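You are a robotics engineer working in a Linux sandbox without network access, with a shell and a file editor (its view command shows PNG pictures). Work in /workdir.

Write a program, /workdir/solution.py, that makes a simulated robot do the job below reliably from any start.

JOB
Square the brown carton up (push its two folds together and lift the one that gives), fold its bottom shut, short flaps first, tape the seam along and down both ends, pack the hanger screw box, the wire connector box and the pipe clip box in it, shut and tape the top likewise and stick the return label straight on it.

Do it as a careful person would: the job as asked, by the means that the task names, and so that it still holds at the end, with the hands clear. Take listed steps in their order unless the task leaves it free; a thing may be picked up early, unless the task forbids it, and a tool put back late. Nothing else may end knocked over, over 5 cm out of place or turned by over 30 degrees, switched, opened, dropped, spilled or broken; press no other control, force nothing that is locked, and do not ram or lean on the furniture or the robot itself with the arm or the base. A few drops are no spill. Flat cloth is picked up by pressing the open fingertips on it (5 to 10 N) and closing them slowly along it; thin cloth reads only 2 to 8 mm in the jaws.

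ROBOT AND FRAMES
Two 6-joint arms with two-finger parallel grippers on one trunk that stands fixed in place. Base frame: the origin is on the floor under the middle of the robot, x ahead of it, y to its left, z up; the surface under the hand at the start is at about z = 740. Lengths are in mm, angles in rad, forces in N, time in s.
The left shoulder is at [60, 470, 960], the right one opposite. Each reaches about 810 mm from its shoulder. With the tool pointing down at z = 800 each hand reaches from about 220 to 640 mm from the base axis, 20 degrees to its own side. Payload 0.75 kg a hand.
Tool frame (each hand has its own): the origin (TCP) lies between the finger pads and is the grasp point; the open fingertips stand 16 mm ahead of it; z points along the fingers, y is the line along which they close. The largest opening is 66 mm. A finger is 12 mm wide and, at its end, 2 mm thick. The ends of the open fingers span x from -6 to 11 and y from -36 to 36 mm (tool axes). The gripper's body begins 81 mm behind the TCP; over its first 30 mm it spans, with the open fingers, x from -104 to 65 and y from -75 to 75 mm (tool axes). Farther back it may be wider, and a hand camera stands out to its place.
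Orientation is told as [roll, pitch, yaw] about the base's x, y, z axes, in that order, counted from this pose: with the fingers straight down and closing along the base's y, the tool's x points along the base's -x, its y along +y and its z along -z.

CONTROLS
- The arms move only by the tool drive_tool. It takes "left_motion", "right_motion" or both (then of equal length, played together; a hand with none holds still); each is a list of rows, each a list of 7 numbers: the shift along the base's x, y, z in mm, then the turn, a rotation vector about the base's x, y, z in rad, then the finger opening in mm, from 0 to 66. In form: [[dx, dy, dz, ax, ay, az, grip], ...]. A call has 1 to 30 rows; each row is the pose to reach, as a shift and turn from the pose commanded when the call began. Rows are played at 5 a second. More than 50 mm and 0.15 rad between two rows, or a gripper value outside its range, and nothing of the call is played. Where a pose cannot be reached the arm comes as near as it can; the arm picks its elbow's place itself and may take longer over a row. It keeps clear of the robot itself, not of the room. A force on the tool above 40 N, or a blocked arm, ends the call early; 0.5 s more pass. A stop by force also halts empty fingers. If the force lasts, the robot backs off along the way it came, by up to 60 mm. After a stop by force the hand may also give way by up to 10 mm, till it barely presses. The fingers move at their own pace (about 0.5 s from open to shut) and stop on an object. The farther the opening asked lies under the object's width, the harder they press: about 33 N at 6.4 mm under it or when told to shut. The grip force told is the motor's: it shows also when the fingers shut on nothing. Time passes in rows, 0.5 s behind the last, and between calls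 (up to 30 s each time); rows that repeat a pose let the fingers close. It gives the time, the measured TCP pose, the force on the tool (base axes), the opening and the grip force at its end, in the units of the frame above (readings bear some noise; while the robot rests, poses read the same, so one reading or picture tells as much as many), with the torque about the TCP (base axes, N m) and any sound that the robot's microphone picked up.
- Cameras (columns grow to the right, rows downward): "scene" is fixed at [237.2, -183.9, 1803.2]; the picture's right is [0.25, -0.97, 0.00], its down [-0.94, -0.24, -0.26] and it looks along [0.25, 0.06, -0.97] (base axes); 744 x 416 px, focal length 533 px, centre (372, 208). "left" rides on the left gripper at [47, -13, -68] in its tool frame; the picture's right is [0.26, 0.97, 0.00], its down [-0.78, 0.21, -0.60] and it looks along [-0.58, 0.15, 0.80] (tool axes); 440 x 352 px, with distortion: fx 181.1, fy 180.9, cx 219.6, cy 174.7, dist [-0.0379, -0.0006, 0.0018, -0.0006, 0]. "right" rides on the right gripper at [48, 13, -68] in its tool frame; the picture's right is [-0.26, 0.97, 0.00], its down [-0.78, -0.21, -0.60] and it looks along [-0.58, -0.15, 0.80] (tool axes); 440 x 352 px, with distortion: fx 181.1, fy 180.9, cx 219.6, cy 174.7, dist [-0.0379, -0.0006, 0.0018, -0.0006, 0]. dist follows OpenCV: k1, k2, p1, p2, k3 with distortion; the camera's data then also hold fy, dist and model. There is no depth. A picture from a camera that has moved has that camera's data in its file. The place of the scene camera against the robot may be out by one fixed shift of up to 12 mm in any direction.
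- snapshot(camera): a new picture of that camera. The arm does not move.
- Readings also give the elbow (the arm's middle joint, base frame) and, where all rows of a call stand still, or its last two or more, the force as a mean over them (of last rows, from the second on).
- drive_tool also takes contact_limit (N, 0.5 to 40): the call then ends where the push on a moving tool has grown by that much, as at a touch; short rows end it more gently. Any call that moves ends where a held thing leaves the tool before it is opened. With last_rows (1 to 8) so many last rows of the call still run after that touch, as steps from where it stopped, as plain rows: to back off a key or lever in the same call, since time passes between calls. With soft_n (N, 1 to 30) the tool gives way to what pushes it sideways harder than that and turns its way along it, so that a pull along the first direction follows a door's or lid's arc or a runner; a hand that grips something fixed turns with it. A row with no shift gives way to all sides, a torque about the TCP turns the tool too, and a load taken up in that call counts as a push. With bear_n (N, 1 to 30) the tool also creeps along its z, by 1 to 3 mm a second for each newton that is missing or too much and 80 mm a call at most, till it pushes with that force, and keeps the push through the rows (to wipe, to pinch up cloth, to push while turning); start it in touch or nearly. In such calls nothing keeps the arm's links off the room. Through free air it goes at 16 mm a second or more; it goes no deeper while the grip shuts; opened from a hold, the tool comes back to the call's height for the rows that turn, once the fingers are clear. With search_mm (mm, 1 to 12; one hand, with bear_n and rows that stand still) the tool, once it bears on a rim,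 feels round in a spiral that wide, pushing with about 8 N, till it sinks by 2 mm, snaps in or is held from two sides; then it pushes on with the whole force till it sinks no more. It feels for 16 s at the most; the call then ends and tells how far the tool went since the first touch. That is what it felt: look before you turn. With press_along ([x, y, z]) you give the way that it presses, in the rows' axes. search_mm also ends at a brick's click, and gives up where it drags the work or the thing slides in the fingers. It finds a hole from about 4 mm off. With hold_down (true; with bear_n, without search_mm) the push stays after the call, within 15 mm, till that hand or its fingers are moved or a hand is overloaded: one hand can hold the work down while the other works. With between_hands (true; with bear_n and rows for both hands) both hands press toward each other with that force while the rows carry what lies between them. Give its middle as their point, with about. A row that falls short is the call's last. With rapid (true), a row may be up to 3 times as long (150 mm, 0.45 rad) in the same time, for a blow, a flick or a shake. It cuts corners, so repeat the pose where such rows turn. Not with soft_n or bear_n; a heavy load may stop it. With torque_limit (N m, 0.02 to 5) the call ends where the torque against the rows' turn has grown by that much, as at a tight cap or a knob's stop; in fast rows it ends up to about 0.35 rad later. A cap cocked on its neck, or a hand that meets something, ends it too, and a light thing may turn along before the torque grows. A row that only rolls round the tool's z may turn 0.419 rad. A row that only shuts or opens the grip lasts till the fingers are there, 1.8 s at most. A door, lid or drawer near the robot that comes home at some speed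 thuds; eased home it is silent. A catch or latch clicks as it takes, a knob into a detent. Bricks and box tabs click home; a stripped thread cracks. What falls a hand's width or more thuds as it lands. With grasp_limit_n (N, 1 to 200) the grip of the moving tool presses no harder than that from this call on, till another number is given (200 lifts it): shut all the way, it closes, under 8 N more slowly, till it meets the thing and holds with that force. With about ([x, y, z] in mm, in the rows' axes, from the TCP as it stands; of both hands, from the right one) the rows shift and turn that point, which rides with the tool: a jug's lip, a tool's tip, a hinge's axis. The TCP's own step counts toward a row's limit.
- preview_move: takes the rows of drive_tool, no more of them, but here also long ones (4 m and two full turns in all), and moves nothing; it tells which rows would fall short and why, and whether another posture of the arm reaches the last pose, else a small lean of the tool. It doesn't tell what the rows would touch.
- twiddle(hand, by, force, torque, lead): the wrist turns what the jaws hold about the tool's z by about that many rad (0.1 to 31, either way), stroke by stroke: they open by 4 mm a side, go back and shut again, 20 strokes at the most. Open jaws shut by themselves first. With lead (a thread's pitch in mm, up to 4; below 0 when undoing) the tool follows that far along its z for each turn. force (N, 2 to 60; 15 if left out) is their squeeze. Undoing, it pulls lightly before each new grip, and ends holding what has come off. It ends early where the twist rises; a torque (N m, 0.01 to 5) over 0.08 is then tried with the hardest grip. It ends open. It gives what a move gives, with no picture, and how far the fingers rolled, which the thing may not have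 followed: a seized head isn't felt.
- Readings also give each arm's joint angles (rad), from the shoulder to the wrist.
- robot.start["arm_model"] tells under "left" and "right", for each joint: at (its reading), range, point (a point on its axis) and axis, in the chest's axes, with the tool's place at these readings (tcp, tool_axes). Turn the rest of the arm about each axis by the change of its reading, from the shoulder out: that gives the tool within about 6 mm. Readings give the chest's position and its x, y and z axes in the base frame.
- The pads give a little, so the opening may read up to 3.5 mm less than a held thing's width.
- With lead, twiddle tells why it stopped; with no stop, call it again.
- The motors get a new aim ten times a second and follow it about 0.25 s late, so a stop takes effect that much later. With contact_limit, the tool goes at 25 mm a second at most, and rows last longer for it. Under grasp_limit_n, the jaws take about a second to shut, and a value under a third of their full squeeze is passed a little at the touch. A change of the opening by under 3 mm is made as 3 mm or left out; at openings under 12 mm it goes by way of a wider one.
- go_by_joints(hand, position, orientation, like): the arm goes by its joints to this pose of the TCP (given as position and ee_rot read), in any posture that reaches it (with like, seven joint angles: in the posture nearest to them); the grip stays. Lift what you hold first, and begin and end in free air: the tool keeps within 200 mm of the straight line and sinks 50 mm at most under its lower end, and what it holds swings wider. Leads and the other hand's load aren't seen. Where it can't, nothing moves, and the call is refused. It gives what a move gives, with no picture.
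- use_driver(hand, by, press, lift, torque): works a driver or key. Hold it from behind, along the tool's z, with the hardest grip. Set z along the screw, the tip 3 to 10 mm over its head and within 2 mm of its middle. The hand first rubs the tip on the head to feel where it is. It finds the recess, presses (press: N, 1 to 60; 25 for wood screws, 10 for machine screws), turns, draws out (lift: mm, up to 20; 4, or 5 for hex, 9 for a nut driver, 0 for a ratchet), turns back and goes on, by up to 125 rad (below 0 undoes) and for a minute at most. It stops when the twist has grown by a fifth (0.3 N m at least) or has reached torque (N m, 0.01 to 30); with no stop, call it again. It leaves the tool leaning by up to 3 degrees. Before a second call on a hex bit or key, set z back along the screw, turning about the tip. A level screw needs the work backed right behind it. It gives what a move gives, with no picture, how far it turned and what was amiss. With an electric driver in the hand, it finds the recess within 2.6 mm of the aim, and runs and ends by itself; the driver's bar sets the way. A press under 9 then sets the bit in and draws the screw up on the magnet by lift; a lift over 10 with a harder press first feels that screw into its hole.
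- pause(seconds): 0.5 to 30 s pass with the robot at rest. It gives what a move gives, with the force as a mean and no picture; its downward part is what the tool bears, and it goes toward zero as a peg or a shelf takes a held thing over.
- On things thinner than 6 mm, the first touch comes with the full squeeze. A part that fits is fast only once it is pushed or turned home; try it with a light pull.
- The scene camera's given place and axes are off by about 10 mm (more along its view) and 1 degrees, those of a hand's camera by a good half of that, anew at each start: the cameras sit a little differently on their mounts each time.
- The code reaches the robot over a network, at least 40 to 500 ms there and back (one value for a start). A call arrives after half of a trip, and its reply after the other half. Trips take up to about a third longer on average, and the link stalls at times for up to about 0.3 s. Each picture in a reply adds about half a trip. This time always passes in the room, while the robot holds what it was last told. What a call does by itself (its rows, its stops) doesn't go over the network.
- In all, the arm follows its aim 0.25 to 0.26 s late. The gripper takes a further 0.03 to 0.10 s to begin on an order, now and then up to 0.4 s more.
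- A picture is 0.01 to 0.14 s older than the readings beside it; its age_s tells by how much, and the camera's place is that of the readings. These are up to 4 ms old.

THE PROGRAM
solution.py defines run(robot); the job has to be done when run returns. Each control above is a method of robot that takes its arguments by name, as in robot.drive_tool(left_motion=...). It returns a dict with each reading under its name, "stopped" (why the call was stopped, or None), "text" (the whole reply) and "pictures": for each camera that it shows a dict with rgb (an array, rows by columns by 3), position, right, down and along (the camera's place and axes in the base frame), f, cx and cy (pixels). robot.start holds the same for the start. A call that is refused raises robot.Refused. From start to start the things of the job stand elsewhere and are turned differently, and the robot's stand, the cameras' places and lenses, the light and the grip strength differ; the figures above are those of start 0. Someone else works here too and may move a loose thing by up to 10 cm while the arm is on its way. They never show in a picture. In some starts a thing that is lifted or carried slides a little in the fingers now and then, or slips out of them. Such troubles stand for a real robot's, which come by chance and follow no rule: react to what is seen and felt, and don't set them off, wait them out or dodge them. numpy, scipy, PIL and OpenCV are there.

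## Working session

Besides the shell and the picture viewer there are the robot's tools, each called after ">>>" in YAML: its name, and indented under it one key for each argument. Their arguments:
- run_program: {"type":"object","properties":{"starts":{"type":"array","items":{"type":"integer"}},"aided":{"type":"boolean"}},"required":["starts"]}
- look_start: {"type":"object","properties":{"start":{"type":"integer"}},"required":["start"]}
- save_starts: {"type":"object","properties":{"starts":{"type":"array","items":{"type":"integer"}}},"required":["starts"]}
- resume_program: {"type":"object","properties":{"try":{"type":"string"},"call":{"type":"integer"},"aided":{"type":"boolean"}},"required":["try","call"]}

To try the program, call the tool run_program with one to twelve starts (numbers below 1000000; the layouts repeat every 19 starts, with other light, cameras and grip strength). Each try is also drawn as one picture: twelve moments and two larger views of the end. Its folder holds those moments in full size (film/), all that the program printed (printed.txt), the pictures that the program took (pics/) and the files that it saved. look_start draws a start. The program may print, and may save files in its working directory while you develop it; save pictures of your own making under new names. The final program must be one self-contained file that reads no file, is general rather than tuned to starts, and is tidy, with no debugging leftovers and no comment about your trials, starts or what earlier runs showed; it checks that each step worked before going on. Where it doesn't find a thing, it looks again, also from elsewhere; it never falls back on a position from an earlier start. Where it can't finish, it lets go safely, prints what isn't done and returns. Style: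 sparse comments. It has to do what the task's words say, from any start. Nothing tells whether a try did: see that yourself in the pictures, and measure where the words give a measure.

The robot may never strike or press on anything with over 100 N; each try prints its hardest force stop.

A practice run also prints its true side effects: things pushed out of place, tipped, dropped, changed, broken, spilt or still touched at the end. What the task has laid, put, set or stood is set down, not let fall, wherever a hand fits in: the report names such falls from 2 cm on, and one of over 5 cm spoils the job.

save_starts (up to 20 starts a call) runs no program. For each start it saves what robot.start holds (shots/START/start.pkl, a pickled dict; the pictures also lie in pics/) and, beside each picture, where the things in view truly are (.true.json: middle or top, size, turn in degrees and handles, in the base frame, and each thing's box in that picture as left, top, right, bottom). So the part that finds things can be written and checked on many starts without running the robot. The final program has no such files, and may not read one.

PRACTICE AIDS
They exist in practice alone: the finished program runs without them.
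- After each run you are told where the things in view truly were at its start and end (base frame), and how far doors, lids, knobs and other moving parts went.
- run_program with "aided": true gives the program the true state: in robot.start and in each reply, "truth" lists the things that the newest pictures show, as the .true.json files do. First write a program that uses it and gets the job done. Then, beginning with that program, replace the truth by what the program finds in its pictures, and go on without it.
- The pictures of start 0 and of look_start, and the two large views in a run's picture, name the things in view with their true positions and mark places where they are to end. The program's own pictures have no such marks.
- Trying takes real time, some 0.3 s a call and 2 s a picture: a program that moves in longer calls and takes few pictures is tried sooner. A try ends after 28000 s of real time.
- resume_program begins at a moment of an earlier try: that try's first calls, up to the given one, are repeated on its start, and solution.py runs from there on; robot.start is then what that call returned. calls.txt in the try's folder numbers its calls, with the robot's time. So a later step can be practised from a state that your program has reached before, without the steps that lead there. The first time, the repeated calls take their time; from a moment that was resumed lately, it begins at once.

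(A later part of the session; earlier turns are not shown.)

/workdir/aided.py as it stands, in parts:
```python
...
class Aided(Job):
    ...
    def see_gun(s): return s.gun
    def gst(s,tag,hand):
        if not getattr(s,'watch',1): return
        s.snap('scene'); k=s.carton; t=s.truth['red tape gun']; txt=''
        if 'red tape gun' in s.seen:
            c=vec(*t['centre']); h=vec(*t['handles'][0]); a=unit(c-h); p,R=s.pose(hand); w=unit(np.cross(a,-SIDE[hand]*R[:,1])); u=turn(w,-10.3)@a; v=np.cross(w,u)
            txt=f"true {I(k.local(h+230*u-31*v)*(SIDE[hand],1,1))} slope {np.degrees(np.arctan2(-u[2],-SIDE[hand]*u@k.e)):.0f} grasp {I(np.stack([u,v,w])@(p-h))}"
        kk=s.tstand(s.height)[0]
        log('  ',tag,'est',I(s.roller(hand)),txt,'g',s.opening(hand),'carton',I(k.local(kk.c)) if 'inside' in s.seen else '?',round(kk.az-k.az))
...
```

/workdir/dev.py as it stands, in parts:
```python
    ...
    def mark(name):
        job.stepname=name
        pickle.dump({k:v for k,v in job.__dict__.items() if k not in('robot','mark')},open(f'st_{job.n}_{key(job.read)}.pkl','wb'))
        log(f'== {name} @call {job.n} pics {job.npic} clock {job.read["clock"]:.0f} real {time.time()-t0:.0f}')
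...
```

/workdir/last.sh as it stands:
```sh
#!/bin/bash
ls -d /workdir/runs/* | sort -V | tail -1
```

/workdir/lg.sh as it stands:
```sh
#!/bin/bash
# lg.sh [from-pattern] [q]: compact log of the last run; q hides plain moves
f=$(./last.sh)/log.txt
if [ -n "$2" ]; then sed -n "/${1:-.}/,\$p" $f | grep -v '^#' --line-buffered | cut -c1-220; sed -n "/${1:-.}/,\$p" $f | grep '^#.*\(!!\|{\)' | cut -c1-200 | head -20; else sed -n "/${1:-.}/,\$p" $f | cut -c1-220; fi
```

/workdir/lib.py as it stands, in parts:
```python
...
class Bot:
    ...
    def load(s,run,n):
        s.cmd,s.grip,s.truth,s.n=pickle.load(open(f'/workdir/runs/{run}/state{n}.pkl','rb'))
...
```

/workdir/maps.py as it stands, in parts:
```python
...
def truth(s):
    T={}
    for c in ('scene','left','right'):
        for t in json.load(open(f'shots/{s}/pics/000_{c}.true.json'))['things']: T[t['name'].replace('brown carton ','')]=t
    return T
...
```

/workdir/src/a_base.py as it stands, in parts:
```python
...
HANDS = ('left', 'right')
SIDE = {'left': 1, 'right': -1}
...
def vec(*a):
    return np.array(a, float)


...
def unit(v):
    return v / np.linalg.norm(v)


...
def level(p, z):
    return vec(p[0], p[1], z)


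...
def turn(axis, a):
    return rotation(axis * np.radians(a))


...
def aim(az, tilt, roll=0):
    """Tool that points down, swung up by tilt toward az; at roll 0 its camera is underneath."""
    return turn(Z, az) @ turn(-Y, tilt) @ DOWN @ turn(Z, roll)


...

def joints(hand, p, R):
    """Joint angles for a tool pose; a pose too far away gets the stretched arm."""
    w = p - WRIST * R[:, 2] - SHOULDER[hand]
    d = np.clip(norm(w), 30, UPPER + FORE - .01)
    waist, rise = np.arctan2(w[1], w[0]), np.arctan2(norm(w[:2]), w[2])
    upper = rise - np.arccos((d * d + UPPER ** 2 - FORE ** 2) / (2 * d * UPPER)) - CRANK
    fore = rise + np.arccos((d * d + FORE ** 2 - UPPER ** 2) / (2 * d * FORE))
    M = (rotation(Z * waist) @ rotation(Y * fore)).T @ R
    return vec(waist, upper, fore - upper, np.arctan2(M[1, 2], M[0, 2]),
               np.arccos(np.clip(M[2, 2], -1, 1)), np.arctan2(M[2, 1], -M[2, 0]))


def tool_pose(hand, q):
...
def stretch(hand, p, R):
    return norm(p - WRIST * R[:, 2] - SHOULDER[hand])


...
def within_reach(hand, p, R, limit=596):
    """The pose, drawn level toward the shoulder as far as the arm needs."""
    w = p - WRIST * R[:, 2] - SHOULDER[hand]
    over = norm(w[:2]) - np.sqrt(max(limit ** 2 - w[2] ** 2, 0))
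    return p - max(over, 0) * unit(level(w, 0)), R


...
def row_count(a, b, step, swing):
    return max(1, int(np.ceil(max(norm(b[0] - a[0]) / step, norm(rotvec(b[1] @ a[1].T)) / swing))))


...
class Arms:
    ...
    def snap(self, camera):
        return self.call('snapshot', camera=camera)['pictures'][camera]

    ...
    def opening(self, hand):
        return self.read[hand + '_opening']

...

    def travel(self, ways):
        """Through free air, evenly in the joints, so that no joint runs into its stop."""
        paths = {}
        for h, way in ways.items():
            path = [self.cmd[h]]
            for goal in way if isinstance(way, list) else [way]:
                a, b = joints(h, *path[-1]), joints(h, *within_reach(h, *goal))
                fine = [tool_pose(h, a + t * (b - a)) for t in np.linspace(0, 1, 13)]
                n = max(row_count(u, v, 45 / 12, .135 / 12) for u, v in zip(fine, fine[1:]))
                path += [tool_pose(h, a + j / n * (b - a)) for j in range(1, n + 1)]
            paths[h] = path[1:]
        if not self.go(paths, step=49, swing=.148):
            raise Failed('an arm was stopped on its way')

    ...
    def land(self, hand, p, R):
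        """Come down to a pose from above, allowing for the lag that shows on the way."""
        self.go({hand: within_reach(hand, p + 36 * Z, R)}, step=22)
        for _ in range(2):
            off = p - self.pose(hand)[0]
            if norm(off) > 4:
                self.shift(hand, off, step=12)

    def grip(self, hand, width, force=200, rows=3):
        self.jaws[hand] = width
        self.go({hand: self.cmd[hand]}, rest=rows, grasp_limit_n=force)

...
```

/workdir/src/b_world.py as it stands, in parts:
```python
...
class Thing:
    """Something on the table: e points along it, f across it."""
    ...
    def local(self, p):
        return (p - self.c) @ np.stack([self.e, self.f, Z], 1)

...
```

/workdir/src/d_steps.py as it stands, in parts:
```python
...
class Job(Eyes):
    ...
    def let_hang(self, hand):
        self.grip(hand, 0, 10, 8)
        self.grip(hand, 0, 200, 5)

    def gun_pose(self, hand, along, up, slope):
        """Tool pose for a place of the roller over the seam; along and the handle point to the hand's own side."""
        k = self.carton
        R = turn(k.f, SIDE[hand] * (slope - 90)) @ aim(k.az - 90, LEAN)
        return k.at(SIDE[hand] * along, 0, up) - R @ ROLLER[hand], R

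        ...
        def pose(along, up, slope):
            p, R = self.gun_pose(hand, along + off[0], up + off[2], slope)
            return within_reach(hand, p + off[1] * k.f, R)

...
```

```bash
cd /workdir && python3 -c "
import pickle
s=pickle.load(open('shots/0/start.pkl','rb'))
for h in ('left',):
    m=s['arm_model'][h]
    print(type(m)); print(m)
print(s.keys())
"; cat aid.py | head -60; ls old; cat lib.py | head -80
```

```text
<class 'dict'>
{'at': [1.11719, 0.78016, 0.0, 0.33894, 0.00035, 2.02842, 1.11143], 'range': [[-3.05433, 3.05433], [-1.81514, 1.22173], [0.0, 0.0], [0.03491, 3.10669], [-3.05433, 3.05433], [-1.8326, 2.19911], [-3.05433, 3.05433]], 'point': [[60.0, 470.0, -48.0], [60.0, 470.0, 0.0], [60.0, 470.0, 0.0], [171.0, 242.3, 171.4], [249.9, 80.5, 258.7], [289.3, -0.3, 302.3], [289.0, 0.2, 197.6]], 'axis': [[0.0, 0.0, -1.0], [0.8989, 0.4382, 0.0], [0.0, 0.0, 0.0], [0.8989, 0.4382, 0.0], [-0.3943, 0.8087, -0.4365], [0.8989, 0.4381, -0.0003], [0.0029, -0.0052, 1.0]], 'slides': [False, False, False, False, False, False, False], 'tcp': [288.8, 0.7, 102.6], 'tool_axes': [[-1.0, 0.0052, 0.0021], [0.0052, 1.0, 0.0052], [-0.0021, 0.0052, -1.0]]}
dict_keys(['stopped', 'text', 'clock', 'left_position', 'left_ee_rot', 'left_ft_force', 'left_ft_torque', 'left_opening', 'left_gripper_force', 'left_joint angles', 'left_elbow', 'right_position', 'right_ee_rot', 'right_ft_force', 'right_ft_torque', 'right_opening', 'right_gripper_force', 'right_joint angles', 'right_elbow', 'chest position', 'chest axes', 'pictures', 'arm_model'])
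from lib import *
SH={'left':V(60,470,960),'right':V(60,-470,960)}
HOME={'left':(V(300,420,1050),rpy(0,0,0)),'right':(V(300,-480,1050),rpy(0,0,0))}
def settle(b,h,p,R=None,n=2,tol=1.5):
    for _ in range(n):
        q,Q=b.pose(h); e=p-q
        if np.linalg.norm(e)<tol: break
        b.mv(h,b.cmd[h][0]+e, None if R is None else R@Q.T@b.cmd[h][1])
def grasp_pose(h,c,yaw):
    best=None
    for k in (0,1):
        for t in np.radians([0,10,-10,20,-20,30,-30]):
          for u in np.radians([0,5,-5,10,-10]):
            R=rv(Z*(yaw+k*np.pi))@rv(Y*t)@rv(X*u)@R0
            m=min(margin(h,c+V(0,0,z),R) for z in (0,80))
            q=ik(h,c,R)
            if m>.15:
                s=abs(t)+3*abs(u)+.1*abs(q[5])
                if best is None or s<best[0]: best=(s,R)
    return best
def move_box(b,h,name,to,toyaw):
    t=b.truth[name]; c=V(*t['centre']); c[2]=768; yaw=np.radians(t['yaw'])
    s,R=grasp_pose(h,c,yaw)
    b.go(**{h:[(c+V(0,0,80),R,66)]}); b.mv(h,c+V(0,0,35)); settle(b,h,c+V(0,0,35),R)
    b.by(h,[0,0,-35],v=15); b.mv(h,g=0,grasp_limit_n=15,hold=4)
    b.by(h,[0,0,80])
    R2=rv(Z*((toyaw-yaw+np.pi/2)%np.pi-np.pi/2))@R
    b.mv(h,V(*to,850),R2); b.mv(h,V(*to,770),v=15); b.mv(h,g=66,hold=2); b.by(h,[0,0,90])
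def aim(az,t,roll=0): return rv(Z*np.radians(az))@rv(-Y*np.radians(t))@R0@rv(Z*np.radians(roll))
def tip(b,h): p,R=b.pose(h); return p+16*R[:,2]
def tcp(t,R): return np.array(t,float)-16*R[:,2]
def cart(b):
    t=b.truth['inside']; b.log('   inside',t['top'],t['yaw'], *[(k,b.truth[k]['centre']) for k in ('brown carton',) if k in b.seen])
def press(b,h,n=5,rows=12,d=(0,0,-1),**kw):
    b.go(**{h:(None,None,None)},hold=rows-1,bear_n=n,press_along=list(d),tag='press',**kw)
CAM={'left':(V(47,-13,-68),np.array([[.26,.97,0],[-.78,.21,-.6],[-.58,.15,.8]]).T),'right':(V(48,13,-68),np.array([[-.26,.97,0],[-.78,-.21,-.6],[-.58,-.15,.8]]).T)}
def campose(h,eye,at,up=Z):
    o,C=CAM[h]; u,_,vt=np.linalg.svd(C); C=u@vt
    R=frame(np.array(at,float)-eye,y=up)@C.T
    return np.array(eye,float)-R@o,R
def st(b,tag=''):
    T=b.truth; g=lambda k:(round(T[k]['now']) if k in b.seen else '-')
    w=[T[k]['now'] if k!='back wall' else 180-T[k]['now'] for k in ('left wall','right wall','back wall') if k in b.seen]
    b.log(f"   {tag} in={T['inside']['top']}/{T['inside']['yaw']:.0f} W={w[:1]} B(lrfb)=",*[g(s+' bottom flap') for s in ('left','right','front','back')],'T=',*[g(s+' top flap') for s in ('left','right','front','back')], 'bw',T['back wall']['pivot'] if 'back wall' in b.seen else '')
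def sync(b,*hs):
    for h in hs or HANDS: b.cmd[h]=b.pose(h)
def touch(b,h,n=4,d=(0,0,-1),tries=5,**kw):
    for i in range(tries):
        p=b.pose(h)[0]; press(b,h,n,10,d,**kw)
        if (b.pose(h)[0]-p)@unit(d)<2: return True
    return False
def gunframe(d,phi):
    phi=np.radians(phi); u=-np.cos(phi)*d-np.sin(phi)*Z; v=-np.sin(phi)*d+np.cos(phi)*Z
    return np.stack([u,v,np.cross(u,v)],1)
def gst(b,tag=''):
    t=b.truth.get('red tape gun'); p,R=b.pose('right')
    if 'red tape gun' in b.seen: b.log('   gun',tag,{k:v for k,v in t.items() if k not in('name','box','size')},'c in tool',(R.T@(V(*t['centre'])-p)).round(),'h',(R.T@(V(*t['handles'][0])-p)).round())
    ex=[k for k in b.seen if 'tape' in k and 'gun' not in k]
    for k in ex: b.log('   ',b.truth[k])
def gp(P,phi,d=-Y,off=V(5,-38,246)):
exp.py
fitc.py
fitk.py
tr.py
import numpy as np, json, pickle, cv2, os
from scipy.spatial.transform import Rotation as Rot
np.set_printoptions(precision=2, suppress=True, linewidth=200)
R0=np.diag([-1.,1,-1]); HANDS=('left','right')
V=lambda *a: np.array(a,float)
X,Y,Z=np.eye(3)
def unit(v): v=np.asarray(v,float); return v/np.linalg.norm(v)
def rv(a): return Rot.from_rotvec(np.array(a,float)).as_matrix()
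def rlog(R): return Rot.from_matrix(R).as_rotvec()
def rpy(r,p,y): return Rot.from_euler('xyz',[r,p,y]).as_matrix()@R0
def erot(R): return Rot.from_matrix(R@R0).as_euler('xyz')
def frame(z,x=None,y=None):
    z=unit(z)
    if y is None:
        x=unit(x-z*np.dot(x,z)); y=np.cross(z,x)
    else:
        y=unit(y-z*np.dot(y,z)); x=np.cross(y,z)
    return np.stack([x,y,z],1)
def hd(a): return V(np.cos(a),np.sin(a),0)
LIM=np.array([[-3.054,3.054],[-1.815,1.2217],[.035,3.1067],[-3.054,3.054],[-1.8326,2.199],[-3.054,3.054]])
LU=np.hypot(300,60); AU=np.arctan2(60,300)
MIR=np.diag([1.,-1,1])
def ik(h,p,R,flip=False):
    if h=='left': p=MIR@p; R=MIR@R@MIR
    w=p-199.7*R[:,2]-V(60,-470,960)
    q1=np.arctan2(w[1],w[0]); r=np.hypot(w[0],w[1]); d=np.hypot(r,w[2])
    if d>LU+300-.01: return None
    a=np.arctan2(r,w[2])
    u=a-np.arccos((d*d+LU*LU-9e4)/(2*d*LU)); f=a+np.arccos((d*d+9e4-LU*LU)/(600*d))
    q2=u-AU; q3=f-q2
    M=(rv(Z*q1)@rv(Y*f)).T@R
    q5=np.arccos(np.clip(M[2,2],-1,1)); q4=np.arctan2(M[1,2],M[0,2]); q6=np.arctan2(M[2,1],-M[2,0])
    q=V(q1,q2,q3,q4,q5,q6)
    if flip: q[3]-=np.pi*np.sign(q4); q[4]=-q5; q[5]-=np.pi*np.sign(q6)
    return q
def margin(h,p,R):
    q=ik(h,p,R)
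    return -9 if q is None else float(np.min(np.minimum(q-LIM[:,0],LIM[:,1]-q)))
class Bot:
    def __init__(s,robot):
        s.robot=robot; s.r=robot.start; s.f=open('log.txt','a'); s.truth={}; s.n=0; s.rec=[]
        s.take(s.r)
        s.cmd={h:s.pose(h) for h in HANDS}; s.grip={h:66. if s.r[h+'_gripper_force']<3 and s.r[h+'_opening']>60 else (0. if s.r[h+'_gripper_force']>3 else s.r[h+'_opening']) for h in HANDS}
    def log(s,*a): print(*a,file=s.f,flush=True)
    def take(s,r):
        if 'left_position' in r: s.r=r
        if 'truth' in r:
            for t in r['truth']: s.truth[t['name'].replace('brown carton ','')]=t
            s.seen=[t['name'].replace('brown carton ','') for t in r['truth']]
        return r
    def pose(s,h): return np.array(s.r[h+'_position']), rpy(*s.r[h+'_ee_rot'])
    def force(s,h): return np.array(s.r[h+'_ft_force'])
    def q(s,h): return np.array(s.r[h+'_joint angles'])[[0,1,3,4,5,6]]
    KN=('clock','stopped','text','pictures','truth','chest position','chest axes')
    def show(s,tag,hands):
        r=s.r
        for h in hands:
            p,R=s.pose(h)
            s.log(f"#{s.n} {tag} {h[0].upper()} p",p.round().astype(int),'e',np.array(r[h+'_ee_rot']),'lag',(s.cmd[h][0]-p).round().astype(int),'F',s.force(h).round().astype(int),'g',r[h+'_opening'],round(r[h+'_gripper_force']))
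        ex={k:v for k,v in r.items() if k not in s.KN and not k.startswith(('left_','right_')) and 'joints allow' not in k and 'stop' not in k}
        if r['stopped'] or ex: s.log('   !!',(r['stopped'] or '')[:95],ex or '')
    def snap(s,c):
        s.n+=1
        r=s.take(s.robot.snapshot(camera=c)); return r['pictures'][c]
    def pause(s,t=.5):
        s.n+=1; s.take(s.robot.pause(seconds=t))
    def play(s,paths,tag='',**kw):
        n=max(len(v) for v in paths.values())
        paths={h:list(v)+[v[-1]]*(n-len(v)) for h,v in paths.items()}
        for i in range(0,n,30):
            args={}
            for h,v in paths.items():
                p0,Ra=s.cmd[h]
                args[h+'_motion']=[[float(x) for x in (*(p-p0),*rlog(R@Ra.T),g)] for p,R,g in v[i:i+30]]
            s.n+=1
            r=s.take(s.robot.drive_tool(**args,**kw))
            bad=r['stopped'] or any('out of reach' in k for k in r)
            for h,v in paths.items():
                p,R,g=v[i:i+30][-1]
                if r['stopped'] and 'as far along' in r['stopped']:
```

```bash
cd /workdir && python3 -c "
import json,glob
for f in sorted(glob.glob('shots/5/*.true.json')+glob.glob('shots/5/*/*.true.json')):
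    print(f)
    T=json.load(open(f)); T=T if isinstance(T,list) else T.get('things',T)
    for t in T:
        if 'gun' in t['name'] or 'label' in t['name']: print(t)
"; ls shots/5 shots/5/*; python3 - <<'E'
import pickle,glob
for f in sorted(glob.glob('/workdir/runs/064_start5/p/*.pkl'))[-30::4]:
    d=pickle.load(open(f,'rb'))
    for t in d['truth']:
        if 'gun' in t['name']: print(f[-16:],{k:v for k,v in t.items() if k not in ('box','name')}, d['pose']['right'][0], d['pose']['left'][0])
E
```

```text
shots/5/pics/000_left.true.json
{'name': 'return label', 'centre': [620.0, 80.0, 815.0], 'size': [76.0, 114.0, 0.0], 'yaw': -90.0, 'tilt': 0, 'foot_top_z': [814.0, 816.0], 'box': [142, 201, 182, 238]}
{'name': 'label feeder', 'centre': [646.0, 80.0, 777.0], 'size': [120.0, 118.0, 75.0], 'yaw': -90.0, 'tilt': 0, 'foot_top_z': [740.0, 815.0], 'box': [131, 186, 193, 245]}
shots/5/pics/000_right.true.json
{'name': 'return label', 'centre': [620.0, 80.0, 815.0], 'size': [76.0, 114.0, 0.0], 'yaw': -90.0, 'tilt': 0, 'foot_top_z': [814.0, 816.0]}
{'name': 'label feeder', 'centre': [646.0, 80.0, 777.0], 'size': [120.0, 118.0, 75.0], 'yaw': -90.0, 'tilt': 0, 'foot_top_z': [740.0, 815.0], 'box': [313, 216, 327, 241]}
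shots/5/pics/000_scene.true.json
{'name': 'return label', 'centre': [620.0, 80.0, 815.0], 'size': [76.0, 114.0, 0.0], 'yaw': -90.0, 'tilt': 0, 'foot_top_z': [814.0, 816.0], 'box': [288, 94, 357, 162]}
{'name': 'label feeder', 'centre': [646.0, 80.0, 777.0], 'size': [120.0, 118.0, 75.0], 'yaw': -90.0, 'tilt': 0, 'foot_top_z': [740.0, 815.0], 'box': [290, 79, 375, 169]}
shots/5/start.pkl

shots/5:
pics
start.pkl

shots/5/pics:
000_left.json
000_left.png
000_left.true.json
000_right.json
000_right.png
000_right.true.json
000_scene.json
000_scene.png
000_scene.true.json
p/0175_scene.pkl {'centre': [397.0, -356.0, 998.0], 'size': [307.0, 125.0, 58.0], 'yaw': 96.0, 'tilt': 89, 'foot_top_z': [923.0, 1074.0], 'handles': [[408.0, -450.0, 989.0]]} [ 386.5 -475.6  985. ] [388.4 -22.8 948.1]
p/0183_scene.pkl {'centre': [400.0, -308.0, 1000.0], 'size': [307.0, 125.0, 58.0], 'yaw': 97.0, 'tilt': 89, 'foot_top_z': [925.0, 1076.0], 'handles': [[411.0, -402.0, 991.0]]} [ 389.6 -427.2  987.1] [388.4 -22.7 948.2]
p/0191_scene.pkl {'centre': [401.0, -198.0, 1062.0], 'size': [307.0, 125.0, 58.0], 'yaw': 99.0, 'tilt': 100, 'foot_top_z': [918.0, 1205.0], 'handles': [[411.0, -283.0, 1102.0]]} [ 390.  -295.1 1123.7] [388.5 -22.7 948.2]
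p/0222_scene.pkl {'centre': [411.0, 105.0, 1079.0], 'size': [307.0, 125.0, 58.0], 'yaw': -92.0, 'tilt': 97, 'foot_top_z': [912.0, 1246.0], 'handles': [[418.0, 165.0, 1152.0]]} [ 401.4 -188.1  755.5] [ 447.   156.1 1127.2]
p/0230_scene.pkl {'centre': [400.0, 103.0, 1074.0], 'size': [307.0, 125.0, 58.0], 'yaw': -87.0, 'tilt': 100, 'foot_top_z': [910.0, 1239.0], 'handles': [[401.0, 171.0, 1141.0]]} [ 410.7 -200.7  755.4] [ 432.4  160.  1116.6]
p/0238_scene.pkl {'centre': [395.0, 102.0, 1074.0], 'size': [307.0, 125.0, 58.0], 'yaw': -86.0, 'tilt': 100, 'foot_top_z': [909.0, 1239.0], 'handles': [[396.0, 169.0, 1142.0]]} [ 410.8 -200.8  755.3] [ 427.1  158.3 1115.9]
p/0251_right.pkl {'centre': [241.0, 23.0, 1111.0], 'size': [307.0, 125.0, 58.0], 'yaw': -25.0, 'tilt': 91, 'foot_top_z': [954.0, 1269.0], 'handles': [[253.0, 24.0, 1206.0]]} [ 259.9  -90.8 1244.2] [ 257.1    1.4 1177.7]
```

```bash
cd /workdir && cat > cfg.py <<'E'
exec(open('/workdir/aided.py').read())
def g(s,tag,hand='right'):
    s.snap(hand); t=s.truth['red tape gun']; p,R=s.pose(hand); c=vec(*t['centre']); h=vec(*t['handles'][0])
    a=unit(c-h); w=unit(np.cross(a,R[:,1])); u=turn(w,-10.3)@a; v=np.cross(w,u)
    log('  ',tag,'red tape gun' in s.seen,'h in tool',I(R.T@(h-p)),'u in tool',np.round(R.T@u,2).tolist(),'tcp in gun',I(np.stack([u,v,w])@(p-h)),'g',s.opening(hand),'h',I(h))
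def main(job):
    self=job
    self.jaws['right'] = 56
    gun = self.see_gun()
    p, R = gun.at(-102, 17, 27), aim(gun.az, 0)
    self.travel({'right': (p + 110 * Z, R)})
    self.land('right', p, R)
    g(job,'open')
    job.mark('landed')
    self.grip('right', 0)
    g(job,'shut')
    for a,b in ((5,40),(20, 100),(40,150), (70, 200),(70,260), (70, 320)):
        self.go({'right': (p + a * gun.e + b * Z, R)}, step=20); g(job,(a,b))
    for t in (20,40,55):
        self.go({'right': (level(p + 70 * gun.e, TABLE + 370), aim(gun.az, t))}); g(job,t)
    self.let_hang('right'); g(job,'hung')
E
```

```text
(no output)
```

>>> resume_program:
  try: "064_start5"
  call: 159
  aided: true

```text
start 5: the program ran to its end; ended at 314 s after 28 calls; force stops 0; side effects: rt carton back bottom is still touched; rt carton front bottom is still touched; rt gun is still touched; picture: runs/065_start5/film.png
truly, at the start (base frame, mm): hanger screw box middle [398.0, 162.0, 760.0], turned 84.0 degrees; brown carton inside top [475.0, -165.0, 828.0], turned -90.0 degrees; wire connector box middle [503.0, 227.0, 760.0], turned -74.0 degrees; pipe clip box middle [512.0, 92.0, 758.0], turned 139.0 degrees; return label middle [620.0, 80.0, 815.0], turned -90.0 degrees; brown carton left bottom flap middle [430.0, -130.0, 749.0], turned to 0.0 degrees (shut 90.0, open 0.0); brown carton front bottom flap middle [426.0, -165.0, 742.0], turned to 0.0 degrees (shut 90.0, open 0.0); brown carton left wall middle [520.0, -130.0, 749.0], turned to 2.0 degrees (shut 90.0, open 0.0); brown carton back bottom flap middle [426.0, -335.0, 752.0], turned to 0.0 degrees (shut 90.0, open 0.0); brown carton back wall middle [520.0, -335.0, 752.0], turned to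 178.0 degrees (shut 90.0, open 0.0); brown carton left top flap middle [610.0, -130.0, 749.0], turned to 0.0 degrees (shut 90.0, open 0.0); brown carton front top flap middle [614.0, -165.0, 742.0], turned to 0.0 degrees (shut 90.0, open 0.0); label feeder middle [646.0, 80.0, 777.0], turned -90.0 degrees; brown carton back top flap middle [614.0, -335.0, 752.0], turned to 0.0 degrees (shut 90.0, open 0.0)
truly, at the end (base frame, mm): brown carton middle [330.0, -81.0, 872.0], turned -93.0 degrees; hanger screw box middle [407.0, 331.0, 760.0], turned 180.0 degrees; brown carton inside top [416.0, -84.0, 919.0], turned -93.0 degrees; wire connector box middle [503.0, 227.0, 760.0], turned -74.0 degrees; pipe clip box middle [543.0, 345.0, 758.0], turned 179.0 degrees; return label middle [620.0, 80.0, 815.0], turned -90.0 degrees; brown carton left bottom flap middle [421.0, -3.0, 921.0], turned to 89.7 degrees (shut 90.0, open 0.0); brown carton front bottom flap middle [372.0, -82.0, 924.0], turned to 90.0 degrees (shut 90.0, open 0.0); brown carton back bottom flap middle [459.0, -80.0, 926.0], turned to 90.0 degrees (shut 90.0, open 0.0); brown carton left wall middle [422.0, 41.0, 874.0], turned to 92.1 degrees (shut 90.0, open 0.0); brown carton right bottom flap middle [411.0, -160.0, 921.0], turned to 89.7 degrees (shut 90.0, open 0.0); red tape gun middle [507.0, -590.0, 956.0], turned 171.0 degrees; brown carton back wall middle [504.0, -82.0, 876.0], turned to 87.9 degrees (shut 90.0, open 0.0); brown carton left top flap middle [424.0, 40.0, 784.0], turned to 0.8 degrees (shut 90.0, open 0.0); brown carton front top flap middle [327.0, -80.0, 779.0], turned to -6.6 degrees (shut 90.0, open 0.0); brown carton right wall middle [412.0, -203.0, 874.0], turned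 to 92.1 degrees (shut 90.0, open 0.0)
truly, parts that move: brown carton left bottom flap turns from 90 (shut) to 0 (open) degrees: 0 at the start, 0 to 137.8 on the way, 89.7 at the end; brown carton front bottom flap turns from 90 (shut) to 0 (open) degrees: 0 at the start, -1.8 to 90.3 on the way, 90 at the end; brown carton left wall turns from 90 (shut) to 0 (open) degrees: 2 at the start, 2 to 97.1 on the way, 92.1 at the end; brown carton back bottom flap turns from 90 (shut) to 0 (open) degrees: 0 at the start, -0.1 to 90.3 on the way, 90 at the end; brown carton back wall turns from 90 (shut) to 0 (open) degrees: 178 at the start, 83 to 178 on the way, 87.9 at the end; brown carton left top flap turns from 90 (shut) to 0 (open) degrees: 0 at the start, 0 to 6.4 on the way, 0.8 at the end; brown carton front top flap turns from 90 (shut) to 0 (open) degrees: 0 at the start, -6.6 to 0 on the way, -6.6 at the end; brown carton back top flap turns from 90 (shut) to 0 (open) degrees: 0 at the start, 0 to 8.8 on the way, 8.8 at the end
```

```bash
cd /workdir && ./lg.sh . q
```

```text
   open True h in tool (-6,1,-3) u in tool [-1.0, 0.01, -0.04] tcp in gun (-6,-1,-2) g 55.8 h (455,-629,769)
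== landed @call 164 pics 15 clock 294 real 8
   shut True h in tool (-5,4,-2) u in tool [-1.0, -0.01, -0.04] tcp in gun (-5,-4,-2) g 22.0 h (454,-626,769)
   (5, 40) True h in tool (-5,4,-2) u in tool [-1.0, -0.0, -0.03] tcp in gun (-5,-4,-2) g 21.6 h (440,-621,777)
   (20, 100) True h in tool (-8,3,0) u in tool [-0.99, 0.01, 0.16] tcp in gun (-8,-3,-1) g 21.8 h (451,-620,828)
   (40, 150) True h in tool (-10,3,3) u in tool [-0.93, 0.0, 0.36] tcp in gun (-11,-3,-0) g 21.8 h (475,-616,873)
   (70, 200) True h in tool (-12,2,8) u in tool [-0.75, 0.02, 0.66] tcp in gun (-14,-2,-2) g 21.8 h (510,-613,932)
   (70, 260) True h in tool (-12,2,14) u in tool [-0.4, 0.01, 0.91] tcp in gun (-18,-2,-5) g 21.8 h (513,-613,979)
   (70, 320) True h in tool (-12,1,15) u in tool [-0.38, 0.02, 0.93] tcp in gun (-19,-1,-5) g 21.6 h (514,-614,1042)
   20 True h in tool (-10,2,22) u in tool [-0.1, 0.02, 1.0] tcp in gun (-23,-1,-8) g 21.8 h (521,-614,1053)
   40 True h in tool (-5,3,27) u in tool [0.3, 0.03, 0.96] tcp in gun (-25,-2,-13) g 21.6 h (525,-611,1052)
   55 True h in tool (-2,3,30) u in tool [0.56, 0.02, 0.83] tcp in gun (-24,-2,-18) g 21.8 h (528,-609,1053)
   hung True h in tool (7,3,32) u in tool [0.86, 0.02, 0.51] tcp in gun (-22,-2,-24) g 21.6 h (525,-609,1047)
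== end @call 187 pics 26 clock 314 real 42
```

```bash
cd /workdir && python3 - <<'E'
import re
s=open('src/a_base.py').read()
s=s.replace('''def joints(hand, p, R):
    """Joint angles for a tool pose; a pose too far away gets the stretched arm."""''','''def joints(hand, p, R, flip=False):
    """Joint angles for a tool pose, with the wrist bent up if flip; a pose too far away gets the stretched arm."""''')
s=s.replace('''    return vec(waist, upper, fore - upper, np.arctan2(M[1, 2], M[0, 2]),
               np.arccos(np.clip(M[2, 2], -1, 1)), np.arctan2(M[2, 1], -M[2, 0]))''','''    s = -1 if flip else 1
    return vec(waist, upper, fore - upper, np.arctan2(s * M[1, 2], s * M[0, 2]),
               s * np.arccos(np.clip(M[2, 2], -1, 1)), np.arctan2(s * M[2, 1], -s * M[2, 0]))''')
s=s.replace('''    def travel(self, ways):
        """Through free air, evenly in the joints, so that no joint runs into its stop."""
        paths = {}
        for h, way in ways.items():
            path = [self.cmd[h]]
            for goal in way if isinstance(way, list) else [way]:
                a, b = joints(h, *path[-1]), joints(h, *within_reach(h, *goal))
                fine = [tool_pose(h, a + t * (b - a)) for t in np.linspace(0, 1, 13)]
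                n = max(row_count(u, v, 45 / 12, .135 / 12) for u, v in zip(fine, fine[1:]))
                path += [tool_pose(h, a + j / n * (b - a)) for j in range(1, n + 1)]
            paths[h] = path[1:]
''','''    def bent_up(self, hand):
        return self.read[hand + '_joint angles'][5] < 0

    def travel(self, ways, flip=False, pace=1.):
        """Through free air, evenly in the joints, so that no joint runs into its stop."""
        paths = {}
        for h, way in ways.items():
            paths[h], a = [], joints(h, *self.cmd[h], self.bent_up(h))
            for goal in way if isinstance(way, list) else [way]:
                b = joints(h, *within_reach(h, *goal), flip)
                fine = [tool_pose(h, a + t * (b - a)) for t in np.linspace(0, 1, 13)]
                n = max(row_count(u, v, pace * 45 / 12, pace * .135 / 12) for u, v in zip(fine, fine[1:]))
                paths[h] += [tool_pose(h, a + j / n * (b - a)) for j in range(1, n + 1)]
                a = b
''')
open('src/a_base.py','w').write(s)
E
cat > t1.py <<'E'
import dev,numpy as np
S=dev.load(); globals().update(S.__dict__)
j=Job.__new__(Job)
def path(h,A,B,fa,fb):
    a,b=joints(h,*A,fa),joints(h,*B,fb); print('   ',np.array2string(a,precision=2),np.array2string(b,precision=2))
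    out=[]
    for t in np.linspace(0,1,7):
        p,R=tool_pose(h,a+t*(b-a)); out.append('(%d,%d,%d)'%tuple(j.carton.local(p+R@ROLLER[h])*(SIDE[h],1,1)))
    print('   ',' '.join(out))
for c,az in [((415,-84),88),((385,0),100),((450,-100),80)]:
  j.carton=Thing((*c,875),az)
  print(c)
  for h in HANDS:
    P=(vec(259,0,875+112+LEVER[h]),aim(-90*SIDE[h],LEAN))
    print(h)
    if h=='right': path(h,(vec(520,-610,1110),aim(9,55)),j.gun_pose(h,20,130,18),False,True)
    else: path(h,P,j.gun_pose(h,20,130,18),False,True)
    path(h,j.gun_pose(h,120,10,10),j.gun_pose(h,130,15,60),True,False)
    path(h,j.gun_pose(h,130,15,60),j.gun_pose(h,230,130,75),False,False)
    path(h,j.gun_pose(h,230,130,75),P,False,False)
E
python3 t1.py
```

```text
(415, -84)
left
    [-0.99  0.02  1.44 -0.6   0.9   0.76] [-0.89 -0.03  2.06 -0.78 -0.38 -0.62]
    (79,-127,112) (60,-130,96) (39,-125,89) (19,-109,88) (6,-81,96) (5,-43,110) (19,0,129)
    [-0.58  0.21  2.5   0.07 -1.04 -1.46] [-0.97  0.03  1.84  1.08  0.59 -1.94]
    (120,0,10) (78,-49,-11) (62,-85,-33) (66,-97,-50) (83,-84,-52) (105,-48,-32) (130,0,15)
    [-0.97  0.03  1.84  1.08  0.59 -1.94] [-0.93 -0.07  1.49  0.71  1.   -1.2 ]
    (130,0,15) (146,10,36) (162,16,56) (180,18,75) (197,15,94) (213,9,112) (230,0,130)
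    [-0.93 -0.07  1.49  0.71  1.   -1.2 ] [-0.99  0.02  1.44 -0.6   0.9   0.76]
    (230,0,130) (223,-41,108) (212,-73,96) (193,-96,90) (165,-110,90) (127,-120,96) (79,-127,112)
right
    [-0.51 -0.05  1.75  0.8   0.78 -1.06] [ 0.23 -0.52  2.45 -1.09 -0.36  2.31]
    (552,129,-7) (511,96,-26) (464,111,-25) (392,149,-1) (281,168,41) (142,123,91) (20,0,129)
    [-0.4   0.06  2.7  -1.03 -1.26  1.76] [ 0.55 -0.48  2.18 -0.5   0.45  1.2 ]
    (120,0,10) (130,35,-38) (142,66,-57) (149,84,-52) (147,81,-33) (139,54,-9) (130,0,15)
    [ 0.55 -0.48  2.18 -0.5   0.45  1.2 ] [ 0.5  -0.45  1.67 -0.36  0.99  0.72]
    (130,0,15) (147,9,33) (164,14,53) (181,15,72) (197,13,91) (214,8,111) (230,0,130)
    [ 0.5  -0.45  1.67 -0.36  0.99  0.72] [ 0.99  0.06  1.21  0.54  1.06 -0.64]
    (230,0,130) (187,-20,122) (143,-38,117) (96,-56,113) (43,-74,111) (-14,-97,110) (-79,-127,112)
(385, 0)
left
    [-0.99  0.02  1.44 -0.6   0.9   0.76] [-1.07 -0.32  2.35 -1.26 -0.68 -0.27]
    (16,-93,112) (-11,-122,112) (-34,-136,119) (-48,-129,128) (-47,-102,134) (-26,-56,135) (20,0,130)
    [-0.78 -0.    2.91 -0.36 -1.25 -1.34] [-1.12 -0.23  2.13  1.16  0.89 -2.2 ]
    (120,0,10) (57,-98,-8) (45,-176,-33) (64,-206,-62) (91,-177,-78) (113,-99,-58) (129,0,15)
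    [-1.12 -0.23  2.13  1.16  0.89 -2.2 ] [-1.09 -0.34  1.77  0.88  1.27 -1.48]
    (129,0,15) (143,8,36) (158,13,56) (174,15,76) (192,12,94) (210,7,112) (230,0,129)
    [-1.09 -0.34  1.77  0.88  1.27 -1.48] [-0.99  0.02  1.44 -0.6   0.9   0.76]
    (230,0,129) (227,-46,104) (216,-77,92) (189,-93,86) (146,-99,86) (86,-98,93) (16,-93,112)
right
    [-0.51 -0.05  1.75  0.8   0.78 -1.06] [ 0.41 -0.3   2.28 -1.03 -0.41  2.23]
    (655,26,-7) (602,18,-30) (547,56,-30) (465,116,-8) (336,155,34) (170,123,85) (20,0,130)
    [-0.07  0.17  2.5  -0.94 -1.18  1.8 ] [ 0.66 -0.29  2.03 -0.35  0.38  1.02]
    (120,0,9) (130,43,-25) (141,76,-38) (148,92,-35) (148,85,-21) (140,54,-4) (130,0,15)
    [ 0.66 -0.29  2.03 -0.35  0.38  1.02] [ 0.62 -0.27  1.53 -0.28  0.94  0.63]
    (130,0,15) (146,7,33) (163,11,52) (180,13,71) (196,11,90) (213,7,110) (230,0,130)
    [ 0.62 -0.27  1.53 -0.28  0.94  0.63] [ 0.99  0.06  1.21  0.54  1.06 -0.64]
    (230,0,130) (196,-19,120) (161,-36,114) (124,-51,110) (83,-63,108) (36,-77,108) (-16,-93,112)
(450, -100)
left
    [-0.99  0.02  1.44 -0.6   0.9   0.76] [-0.72  0.13  1.85  0.18 -0.24 -1.48]
    (70,-174,112) (82,-148,83) (79,-117,67) (66,-80,62) (49,-43,72) (33,-13,95) (20,0,130)
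    [-0.42  0.37  2.19  0.45 -0.93 -1.67] [-0.82  0.17  1.66  0.77  0.38 -1.5 ]
    (120,0,9) (101,-4,-10) (91,-6,-24) (91,-6,-29) (98,-4,-24) (111,-1,-9) (129,0,15)
    [-0.82  0.17  1.66  0.77  0.38 -1.5 ] [-0.77  0.1   1.29  0.45  0.86 -0.86]
    (129,0,15) (148,10,34) (166,16,54) (183,17,73) (200,14,92) (215,8,111) (230,0,130)
    [-0.77  0.1   1.29  0.45  0.86 -0.86] [-0.99  0.02  1.44 -0.6   0.9   0.76]
    (230,0,130) (210,-40,114) (190,-75,105) (168,-105,100) (141,-130,99) (108,-152,102) (70,-174,112)
right
    [-0.51 -0.05  1.75  0.8   0.78 -1.06] [ 0.31 -0.55  2.47 -0.53 -0.2   1.82]
    (519,167,-7) (458,130,-24) (392,121,-26) (314,128,-12) (220,126,20) (115,88,70) (20,0,130)
    [-0.39 -0.    2.8  -0.87 -1.24  1.69] [ 0.59 -0.46  2.17 -0.76  0.56  1.51]
    (119,0,9) (115,8,-40) (118,20,-66) (121,32,-69) (123,35,-52) (125,26,-21) (130,0,15)
    [ 0.59 -0.46  2.17 -0.76  0.56  1.51] [ 0.56 -0.44  1.67 -0.52  1.07  0.91]
    (129,0,15) (146,11,35) (163,17,54) (180,18,74) (197,15,93) (213,9,111) (229,0,130)
    [ 0.56 -0.44  1.67 -0.52  1.07  0.91] [ 0.99  0.06  1.21  0.54  1.06 -0.64]
    (229,0,130) (190,-33,118) (150,-61,112) (106,-86,108) (55,-110,106) (-4,-138,107) (-70,-174,112)
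```

```bash
cd /workdir && cat > t1.py <<'E'
import dev,numpy as np
S=dev.load(); globals().update(S.__dict__)
j=Job.__new__(Job)
st=[(230,130,88),(100,130,45),(0,130,18),(-15,20,18),(118,22,8),(170,62,4),(110,10,4),(130,15,60),(230,130,88)]
for lean in (0,15,25,35,45):
  S.LEAN=lean; S.ROLLER={h: aim(0, lean).T @ vec(0, 31 * SIDE[h], -{'left':205,'right':250}[h]) for h in HANDS}
  print('lean',lean)
  for h in HANDS:
    o=''
    for c,az,z in [((415,-84),88,875),((385,0),100,875),((450,-100),80,875),((385,-60),110,795),((400,-50),90,795),((480,-50),90,795)]:
      j.carton=Thing((*c,z),az)
      P=[j.gun_pose(h,*(np.array(a)+t*(np.array(b)-a))) for a,b in zip(st,st[1:]) for t in np.linspace(0,1,12)]
      q=np.array([joints(h,*p) for p in P]); q=np.unwrap(q,axis=0)
      o+=' | q5 %.1f..%.1f q4 %.1f q6 %.1f r%d-%d'%(q[:,4].min(),q[:,4].max(),abs(q[:,3]).max(),abs(q[:,5]).max(),min(stretch(h,*p) for p in P),max(stretch(h,*p) for p in P))
    print(h[0],o)
E
python3 t1.py; ls runs | tr '\n' ' '; ls runs/061*; grep -l "lean" old/* runs/0[56]*/log.txt | head
```

```text
lean 0
l  | q5 1.0..2.3 q4 1.6 q6 1.0 r374-671 | q5 0.9..2.2 q4 1.8 q6 1.3 r238-594 | q5 1.2..2.2 q4 1.5 q6 0.7 r483-717 | q5 0.4..1.9 q4 2.5 q6 1.8 r136-556 | q5 1.0..2.0 q4 1.7 q6 1.2 r341-589 | q5 1.1..2.2 q4 1.6 q6 1.0 r421-638
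r  | q5 1.4..2.5 q4 1.3 q6 1.0 r354-629 | q5 1.4..2.4 q4 1.3 q6 0.9 r412-666 | q5 1.3..2.5 q4 1.4 q6 1.1 r330-628 | q5 1.6..2.3 q4 1.2 q6 0.8 r464-612 | q5 1.3..2.0 q4 1.4 q6 1.2 r340-574 | q5 1.3..2.3 q4 1.4 q6 1.0 r420-625
lean 15
l  | q5 0.7..2.1 q4 1.9 q6 1.1 r322-639 | q5 0.6..1.9 q4 2.2 q6 1.4 r186-570 | q5 0.9..2.0 q4 1.7 q6 0.8 r431-679 | q5 0.0..1.9 q4 3.1 q6 1.9 r95-542 | q5 0.7..1.7 q4 2.1 q6 1.4 r290-556 | q5 0.8..1.9 q4 1.9 q6 1.2 r370-601
r  | q5 1.2..2.1 q4 1.5 q6 1.1 r303-597 | q5 1.2..2.2 q4 1.5 q6 1.0 r361-631 | q5 1.1..2.1 q4 1.6 q6 1.2 r279-598 | q5 1.3..1.9 q4 1.3 q6 0.9 r413-570 | q5 1.0..1.7 q4 1.7 q6 1.3 r288-540 | q5 1.0..1.8 q4 1.6 q6 1.1 r368-587
lean 25
l  | q5 0.5..2.0 q4 2.2 q6 1.2 r290-615 | q5 0.3..1.8 q4 2.7 q6 1.5 r154-551 | q5 0.7..1.9 q4 1.9 q6 1.0 r398-651 | q5 0.3..2.0 q4 3.3 q6 4.7 r82-531 | q5 0.4..1.5 q4 2.5 q6 1.5 r260-532 | q5 0.5..1.6 q4 2.2 q6 1.3 r339-575
r  | q5 1.0..1.8 q4 1.7 q6 1.2 r270-572 | q5 1.0..2.0 q4 1.7 q6 1.1 r327-604 | q5 0.9..1.9 q4 1.8 q6 1.2 r245-574 | q5 1.0..1.7 q4 1.5 q6 1.0 r378-539 | q5 0.7..1.6 q4 2.0 q6 1.4 r255-514 | q5 0.8..1.6 q4 1.9 q6 1.2 r335-559
lean 35
l  | q5 0.3..1.7 q4 2.7 q6 1.4 r261-589 | q5 0.0..1.7 q4 6.8 q6 7.8 r124-530 | q5 0.5..1.8 q4 2.1 q6 1.1 r368-622 | q5 0.6..1.9 q4 2.6 q6 4.9 r87-519 | q5 0.2..1.5 q4 2.8 q6 1.6 r230-507 | q5 0.3..1.4 q4 2.6 q6 1.4 r309-547
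r  | q5 0.8..1.6 q4 2.0 q6 1.3 r238-544 | q5 0.8..1.6 q4 1.9 q6 1.1 r295-575 | q5 0.7..1.6 q4 2.1 q6 1.3 r214-548 | q5 0.8..1.6 q4 1.7 q6 1.1 r344-507 | q5 0.5..1.5 q4 2.3 q6 1.5 r225-487 | q5 0.5..1.5 q4 2.2 q6 1.3 r305-529
lean 45
l  | q5 0.0..1.4 q4 6.9 q6 7.7 r236-563 | q5 0.2..1.6 q4 3.9 q6 5.0 r101-508 | q5 0.3..1.4 q4 2.6 q6 1.4 r342-591 | q5 0.8..1.7 q4 2.3 q6 4.9 r108-506 | q5 0.1..1.6 q4 3.9 q6 4.7 r204-482 | q5 0.0..1.4 q4 5.7 q6 5.3 r282-520
r  | q5 0.5..1.5 q4 2.4 q6 1.4 r209-515 | q5 0.5..1.4 q4 2.3 q6 1.3 r266-544 | q5 0.4..1.5 q4 2.6 q6 1.4 r184-520 | q5 0.6..1.5 q4 2.0 q6 1.3 r313-473 | q5 0.2..1.5 q4 2.7 q6 1.7 r200-458 | q5 0.3..1.4 q4 2.5 q6 1.5 r279-498
002_start0 003_start0 004_start5 005_start5 006_start5 007_start5 008_start5 009_start5 010_start5 011_start5 012_start4 013_start5 014_start5 015_start5 016_start5 017_start12 018_start12 019_start12 020_start12 021_start12 022_start5 023_start5 024_start5 025_start5 026_start5 027_start5 028_start5 029_start5 030_start5 031_start5 032_start5 033_start5 034_start5 035_start5 036_start5 037_start5 038_start5 039_start5 040_start5 041_start5 042_start5 043_start5 044_start5 045_start5 046_start5 047_start5 048_start5 049_start5 050_start5 051_start5 052_start5 053_start5 054_start5 055_start5 056_start5 057_start5 058_start5 059_start5 060_start5 061_start5 062_start5 063_start5 064_start5 065_start5 calls.txt
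film
film.png
log.txt
p
pics
printed.txt
solution.py
st_202_360.0_305_604.pkl
st_207_367.5_303_606.pkl
times.txt
```

```bash
cd /workdir && cat > cfg.py <<'E'
exec(open('/workdir/aided.py').read())
LEAN=10
def g(s,tag,hand='right'):
    s.snap(hand); t=s.truth['red tape gun']; p,R=s.pose(hand); c=vec(*t['centre']); h=vec(*t['handles'][0])
    a=unit(c-h); w=unit(np.cross(a,R[:,1])); u=turn(w,-10.3)@a; v=np.cross(w,u)
    log('  ',tag,'red tape gun' in s.seen,'h in tool',I(R.T@(h-p)),'u in tool',np.round(R.T@u,2).tolist(),'tcp in gun',I(np.stack([u,v,w])@(p-h)),'g',s.opening(hand),'h',I(h))
def main(job):
    self=job; hand='right'
    k=self.carton=Thing((415,-84,875),87)
    self.jaws['right'] = 56
    gun = self.see_gun()
    p, R = gun.at(-102, 17, 42), aim(gun.az, 0)
    self.travel({'right': (p + 110 * Z, R)})
    self.land('right', p, R)
    self.grip('right', 0)
    g(job,'shut')
    self.go({'right': [(p + a * gun.e + b * Z, R) for a, b in ((20, 100), (70, 200), (50, 320))]}, step=20)
    g(job,'up')
    self.go({'right': (level(p + 30 * gun.e, TABLE + 350), aim(gun.az, LEAN+3))})
    self.let_hang('right'); g(job,'hung')
    p,R=self.pose(hand); self.ROL=R.T@(TIP*R[:,2]-243*Z+31*gun.f); log(self.ROL)
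    job.mark('hung')
    ROLLER[hand]=self.ROL
    self.go({hand: [self.gun_pose(hand,*s) for s in [(330,30,80),(120, 170, 40), (-5, 160, 18), (-5, 130, 18)]]}, step=30)
    self.gst('free',hand)
    job.mark('over')
    for z in (80,60,45,30,15,0):
        self.sounds.clear(); self.go({hand:self.gun_pose(hand,-10,z,18)},step=8); self.gst((z,self.sounds),hand)
E
```

```text
(no output)
```

>>> resume_program:
  try: "064_start5"
  call: 159
  aided: true

```text
start 5: the program ran to its end; ended at 319 s after 26 calls; force stops 0; side effects: rt carton back bottom is still touched; rt carton front bottom is still touched; rt gun is still touched; picture: runs/066_start5/film.png
truly, at the start (base frame, mm): hanger screw box middle [398.0, 162.0, 760.0], turned 84.0 degrees; brown carton inside top [475.0, -165.0, 828.0], turned -90.0 degrees; wire connector box middle [503.0, 227.0, 760.0], turned -74.0 degrees; pipe clip box middle [512.0, 92.0, 758.0], turned 139.0 degrees; return label middle [620.0, 80.0, 815.0], turned -90.0 degrees; brown carton left bottom flap middle [430.0, -130.0, 749.0], turned to 0.0 degrees (shut 90.0, open 0.0); brown carton front bottom flap middle [426.0, -165.0, 742.0], turned to 0.0 degrees (shut 90.0, open 0.0); brown carton left wall middle [520.0, -130.0, 749.0], turned to 2.0 degrees (shut 90.0, open 0.0); brown carton back bottom flap middle [426.0, -335.0, 752.0], turned to 0.0 degrees (shut 90.0, open 0.0); brown carton back wall middle [520.0, -335.0, 752.0], turned to 178.0 degrees (shut 90.0, open 0.0); brown carton left top flap middle [610.0, -130.0, 749.0], turned to 0.0 degrees (shut 90.0, open 0.0); brown carton front top flap middle [614.0, -165.0, 742.0], turned to 0.0 degrees (shut 90.0, open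 0.0); label feeder middle [646.0, 80.0, 777.0], turned -90.0 degrees; brown carton back top flap middle [614.0, -335.0, 752.0], turned to 0.0 degrees (shut 90.0, open 0.0)
truly, at the end (base frame, mm): brown carton middle [330.0, -81.0, 872.0], turned -93.0 degrees; hanger screw box middle [407.0, 331.0, 760.0], turned 180.0 degrees; brown carton inside top [416.0, -84.0, 919.0], turned -93.0 degrees; wire connector box middle [503.0, 227.0, 760.0], turned -74.0 degrees; pipe clip box middle [543.0, 345.0, 758.0], turned 179.0 degrees; return label middle [620.0, 80.0, 815.0], turned -90.0 degrees; brown carton left bottom flap middle [421.0, -3.0, 921.0], turned to 90.0 degrees (shut 90.0, open 0.0); brown carton front bottom flap middle [372.0, -82.0, 924.0], turned to 90.3 degrees (shut 90.0, open 0.0); brown carton back bottom flap middle [460.0, -80.0, 926.0], turned to 90.0 degrees (shut 90.0, open 0.0); brown carton right bottom flap middle [411.0, -160.0, 921.0], turned to 90.0 degrees (shut 90.0, open 0.0); red tape gun middle [387.0, -184.0, 1000.0], turned 89.0 degrees; brown carton back wall middle [504.0, -82.0, 876.0], turned to 87.9 degrees (shut 90.0, open 0.0); brown carton right wall middle [412.0, -203.0, 874.0], turned to 92.1 degrees (shut 90.0, open 0.0); brown carton front top flap middle [327.0, -80.0, 779.0], turned to -6.7 degrees (shut 90.0, open 0.0); brown carton right top flap middle [413.0, -204.0, 784.0], turned to -0.7 degrees (shut 90.0, open 0.0); label feeder middle [646.0, 80.0, 777.0], turned -90.0 degrees
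truly, parts that move: brown carton left bottom flap turns from 90 (shut) to 0 (open) degrees: 0 at the start, 0 to 90 on the way, 90 at the end; brown carton front bottom flap turns from 90 (shut) to 0 (open) degrees: 0 at the start, 0 to 90.3 on the way, 90.3 at the end; brown carton left wall turns from 90 (shut) to 0 (open) degrees: 2 at the start, 2 to 2 on the way, 2 at the end; brown carton back bottom flap turns from 90 (shut) to 0 (open) degrees: 0 at the start, 0 to 90.1 on the way, 90 at the end; brown carton back wall turns from 90 (shut) to 0 (open) degrees: 178 at the start, 87.9 to 178 on the way, 87.9 at the end; brown carton left top flap turns from 90 (shut) to 0 (open) degrees: 0 at the start, 0 to 0 on the way, 0 at the end; brown carton front top flap turns from 90 (shut) to 0 (open) degrees: 0 at the start, -6.7 to 0 on the way, -6.7 at the end; brown carton back top flap turns from 90 (shut) to 0 (open) degrees: 0 at the start, 0 to 9.5 on the way, 9.5 at the end
```

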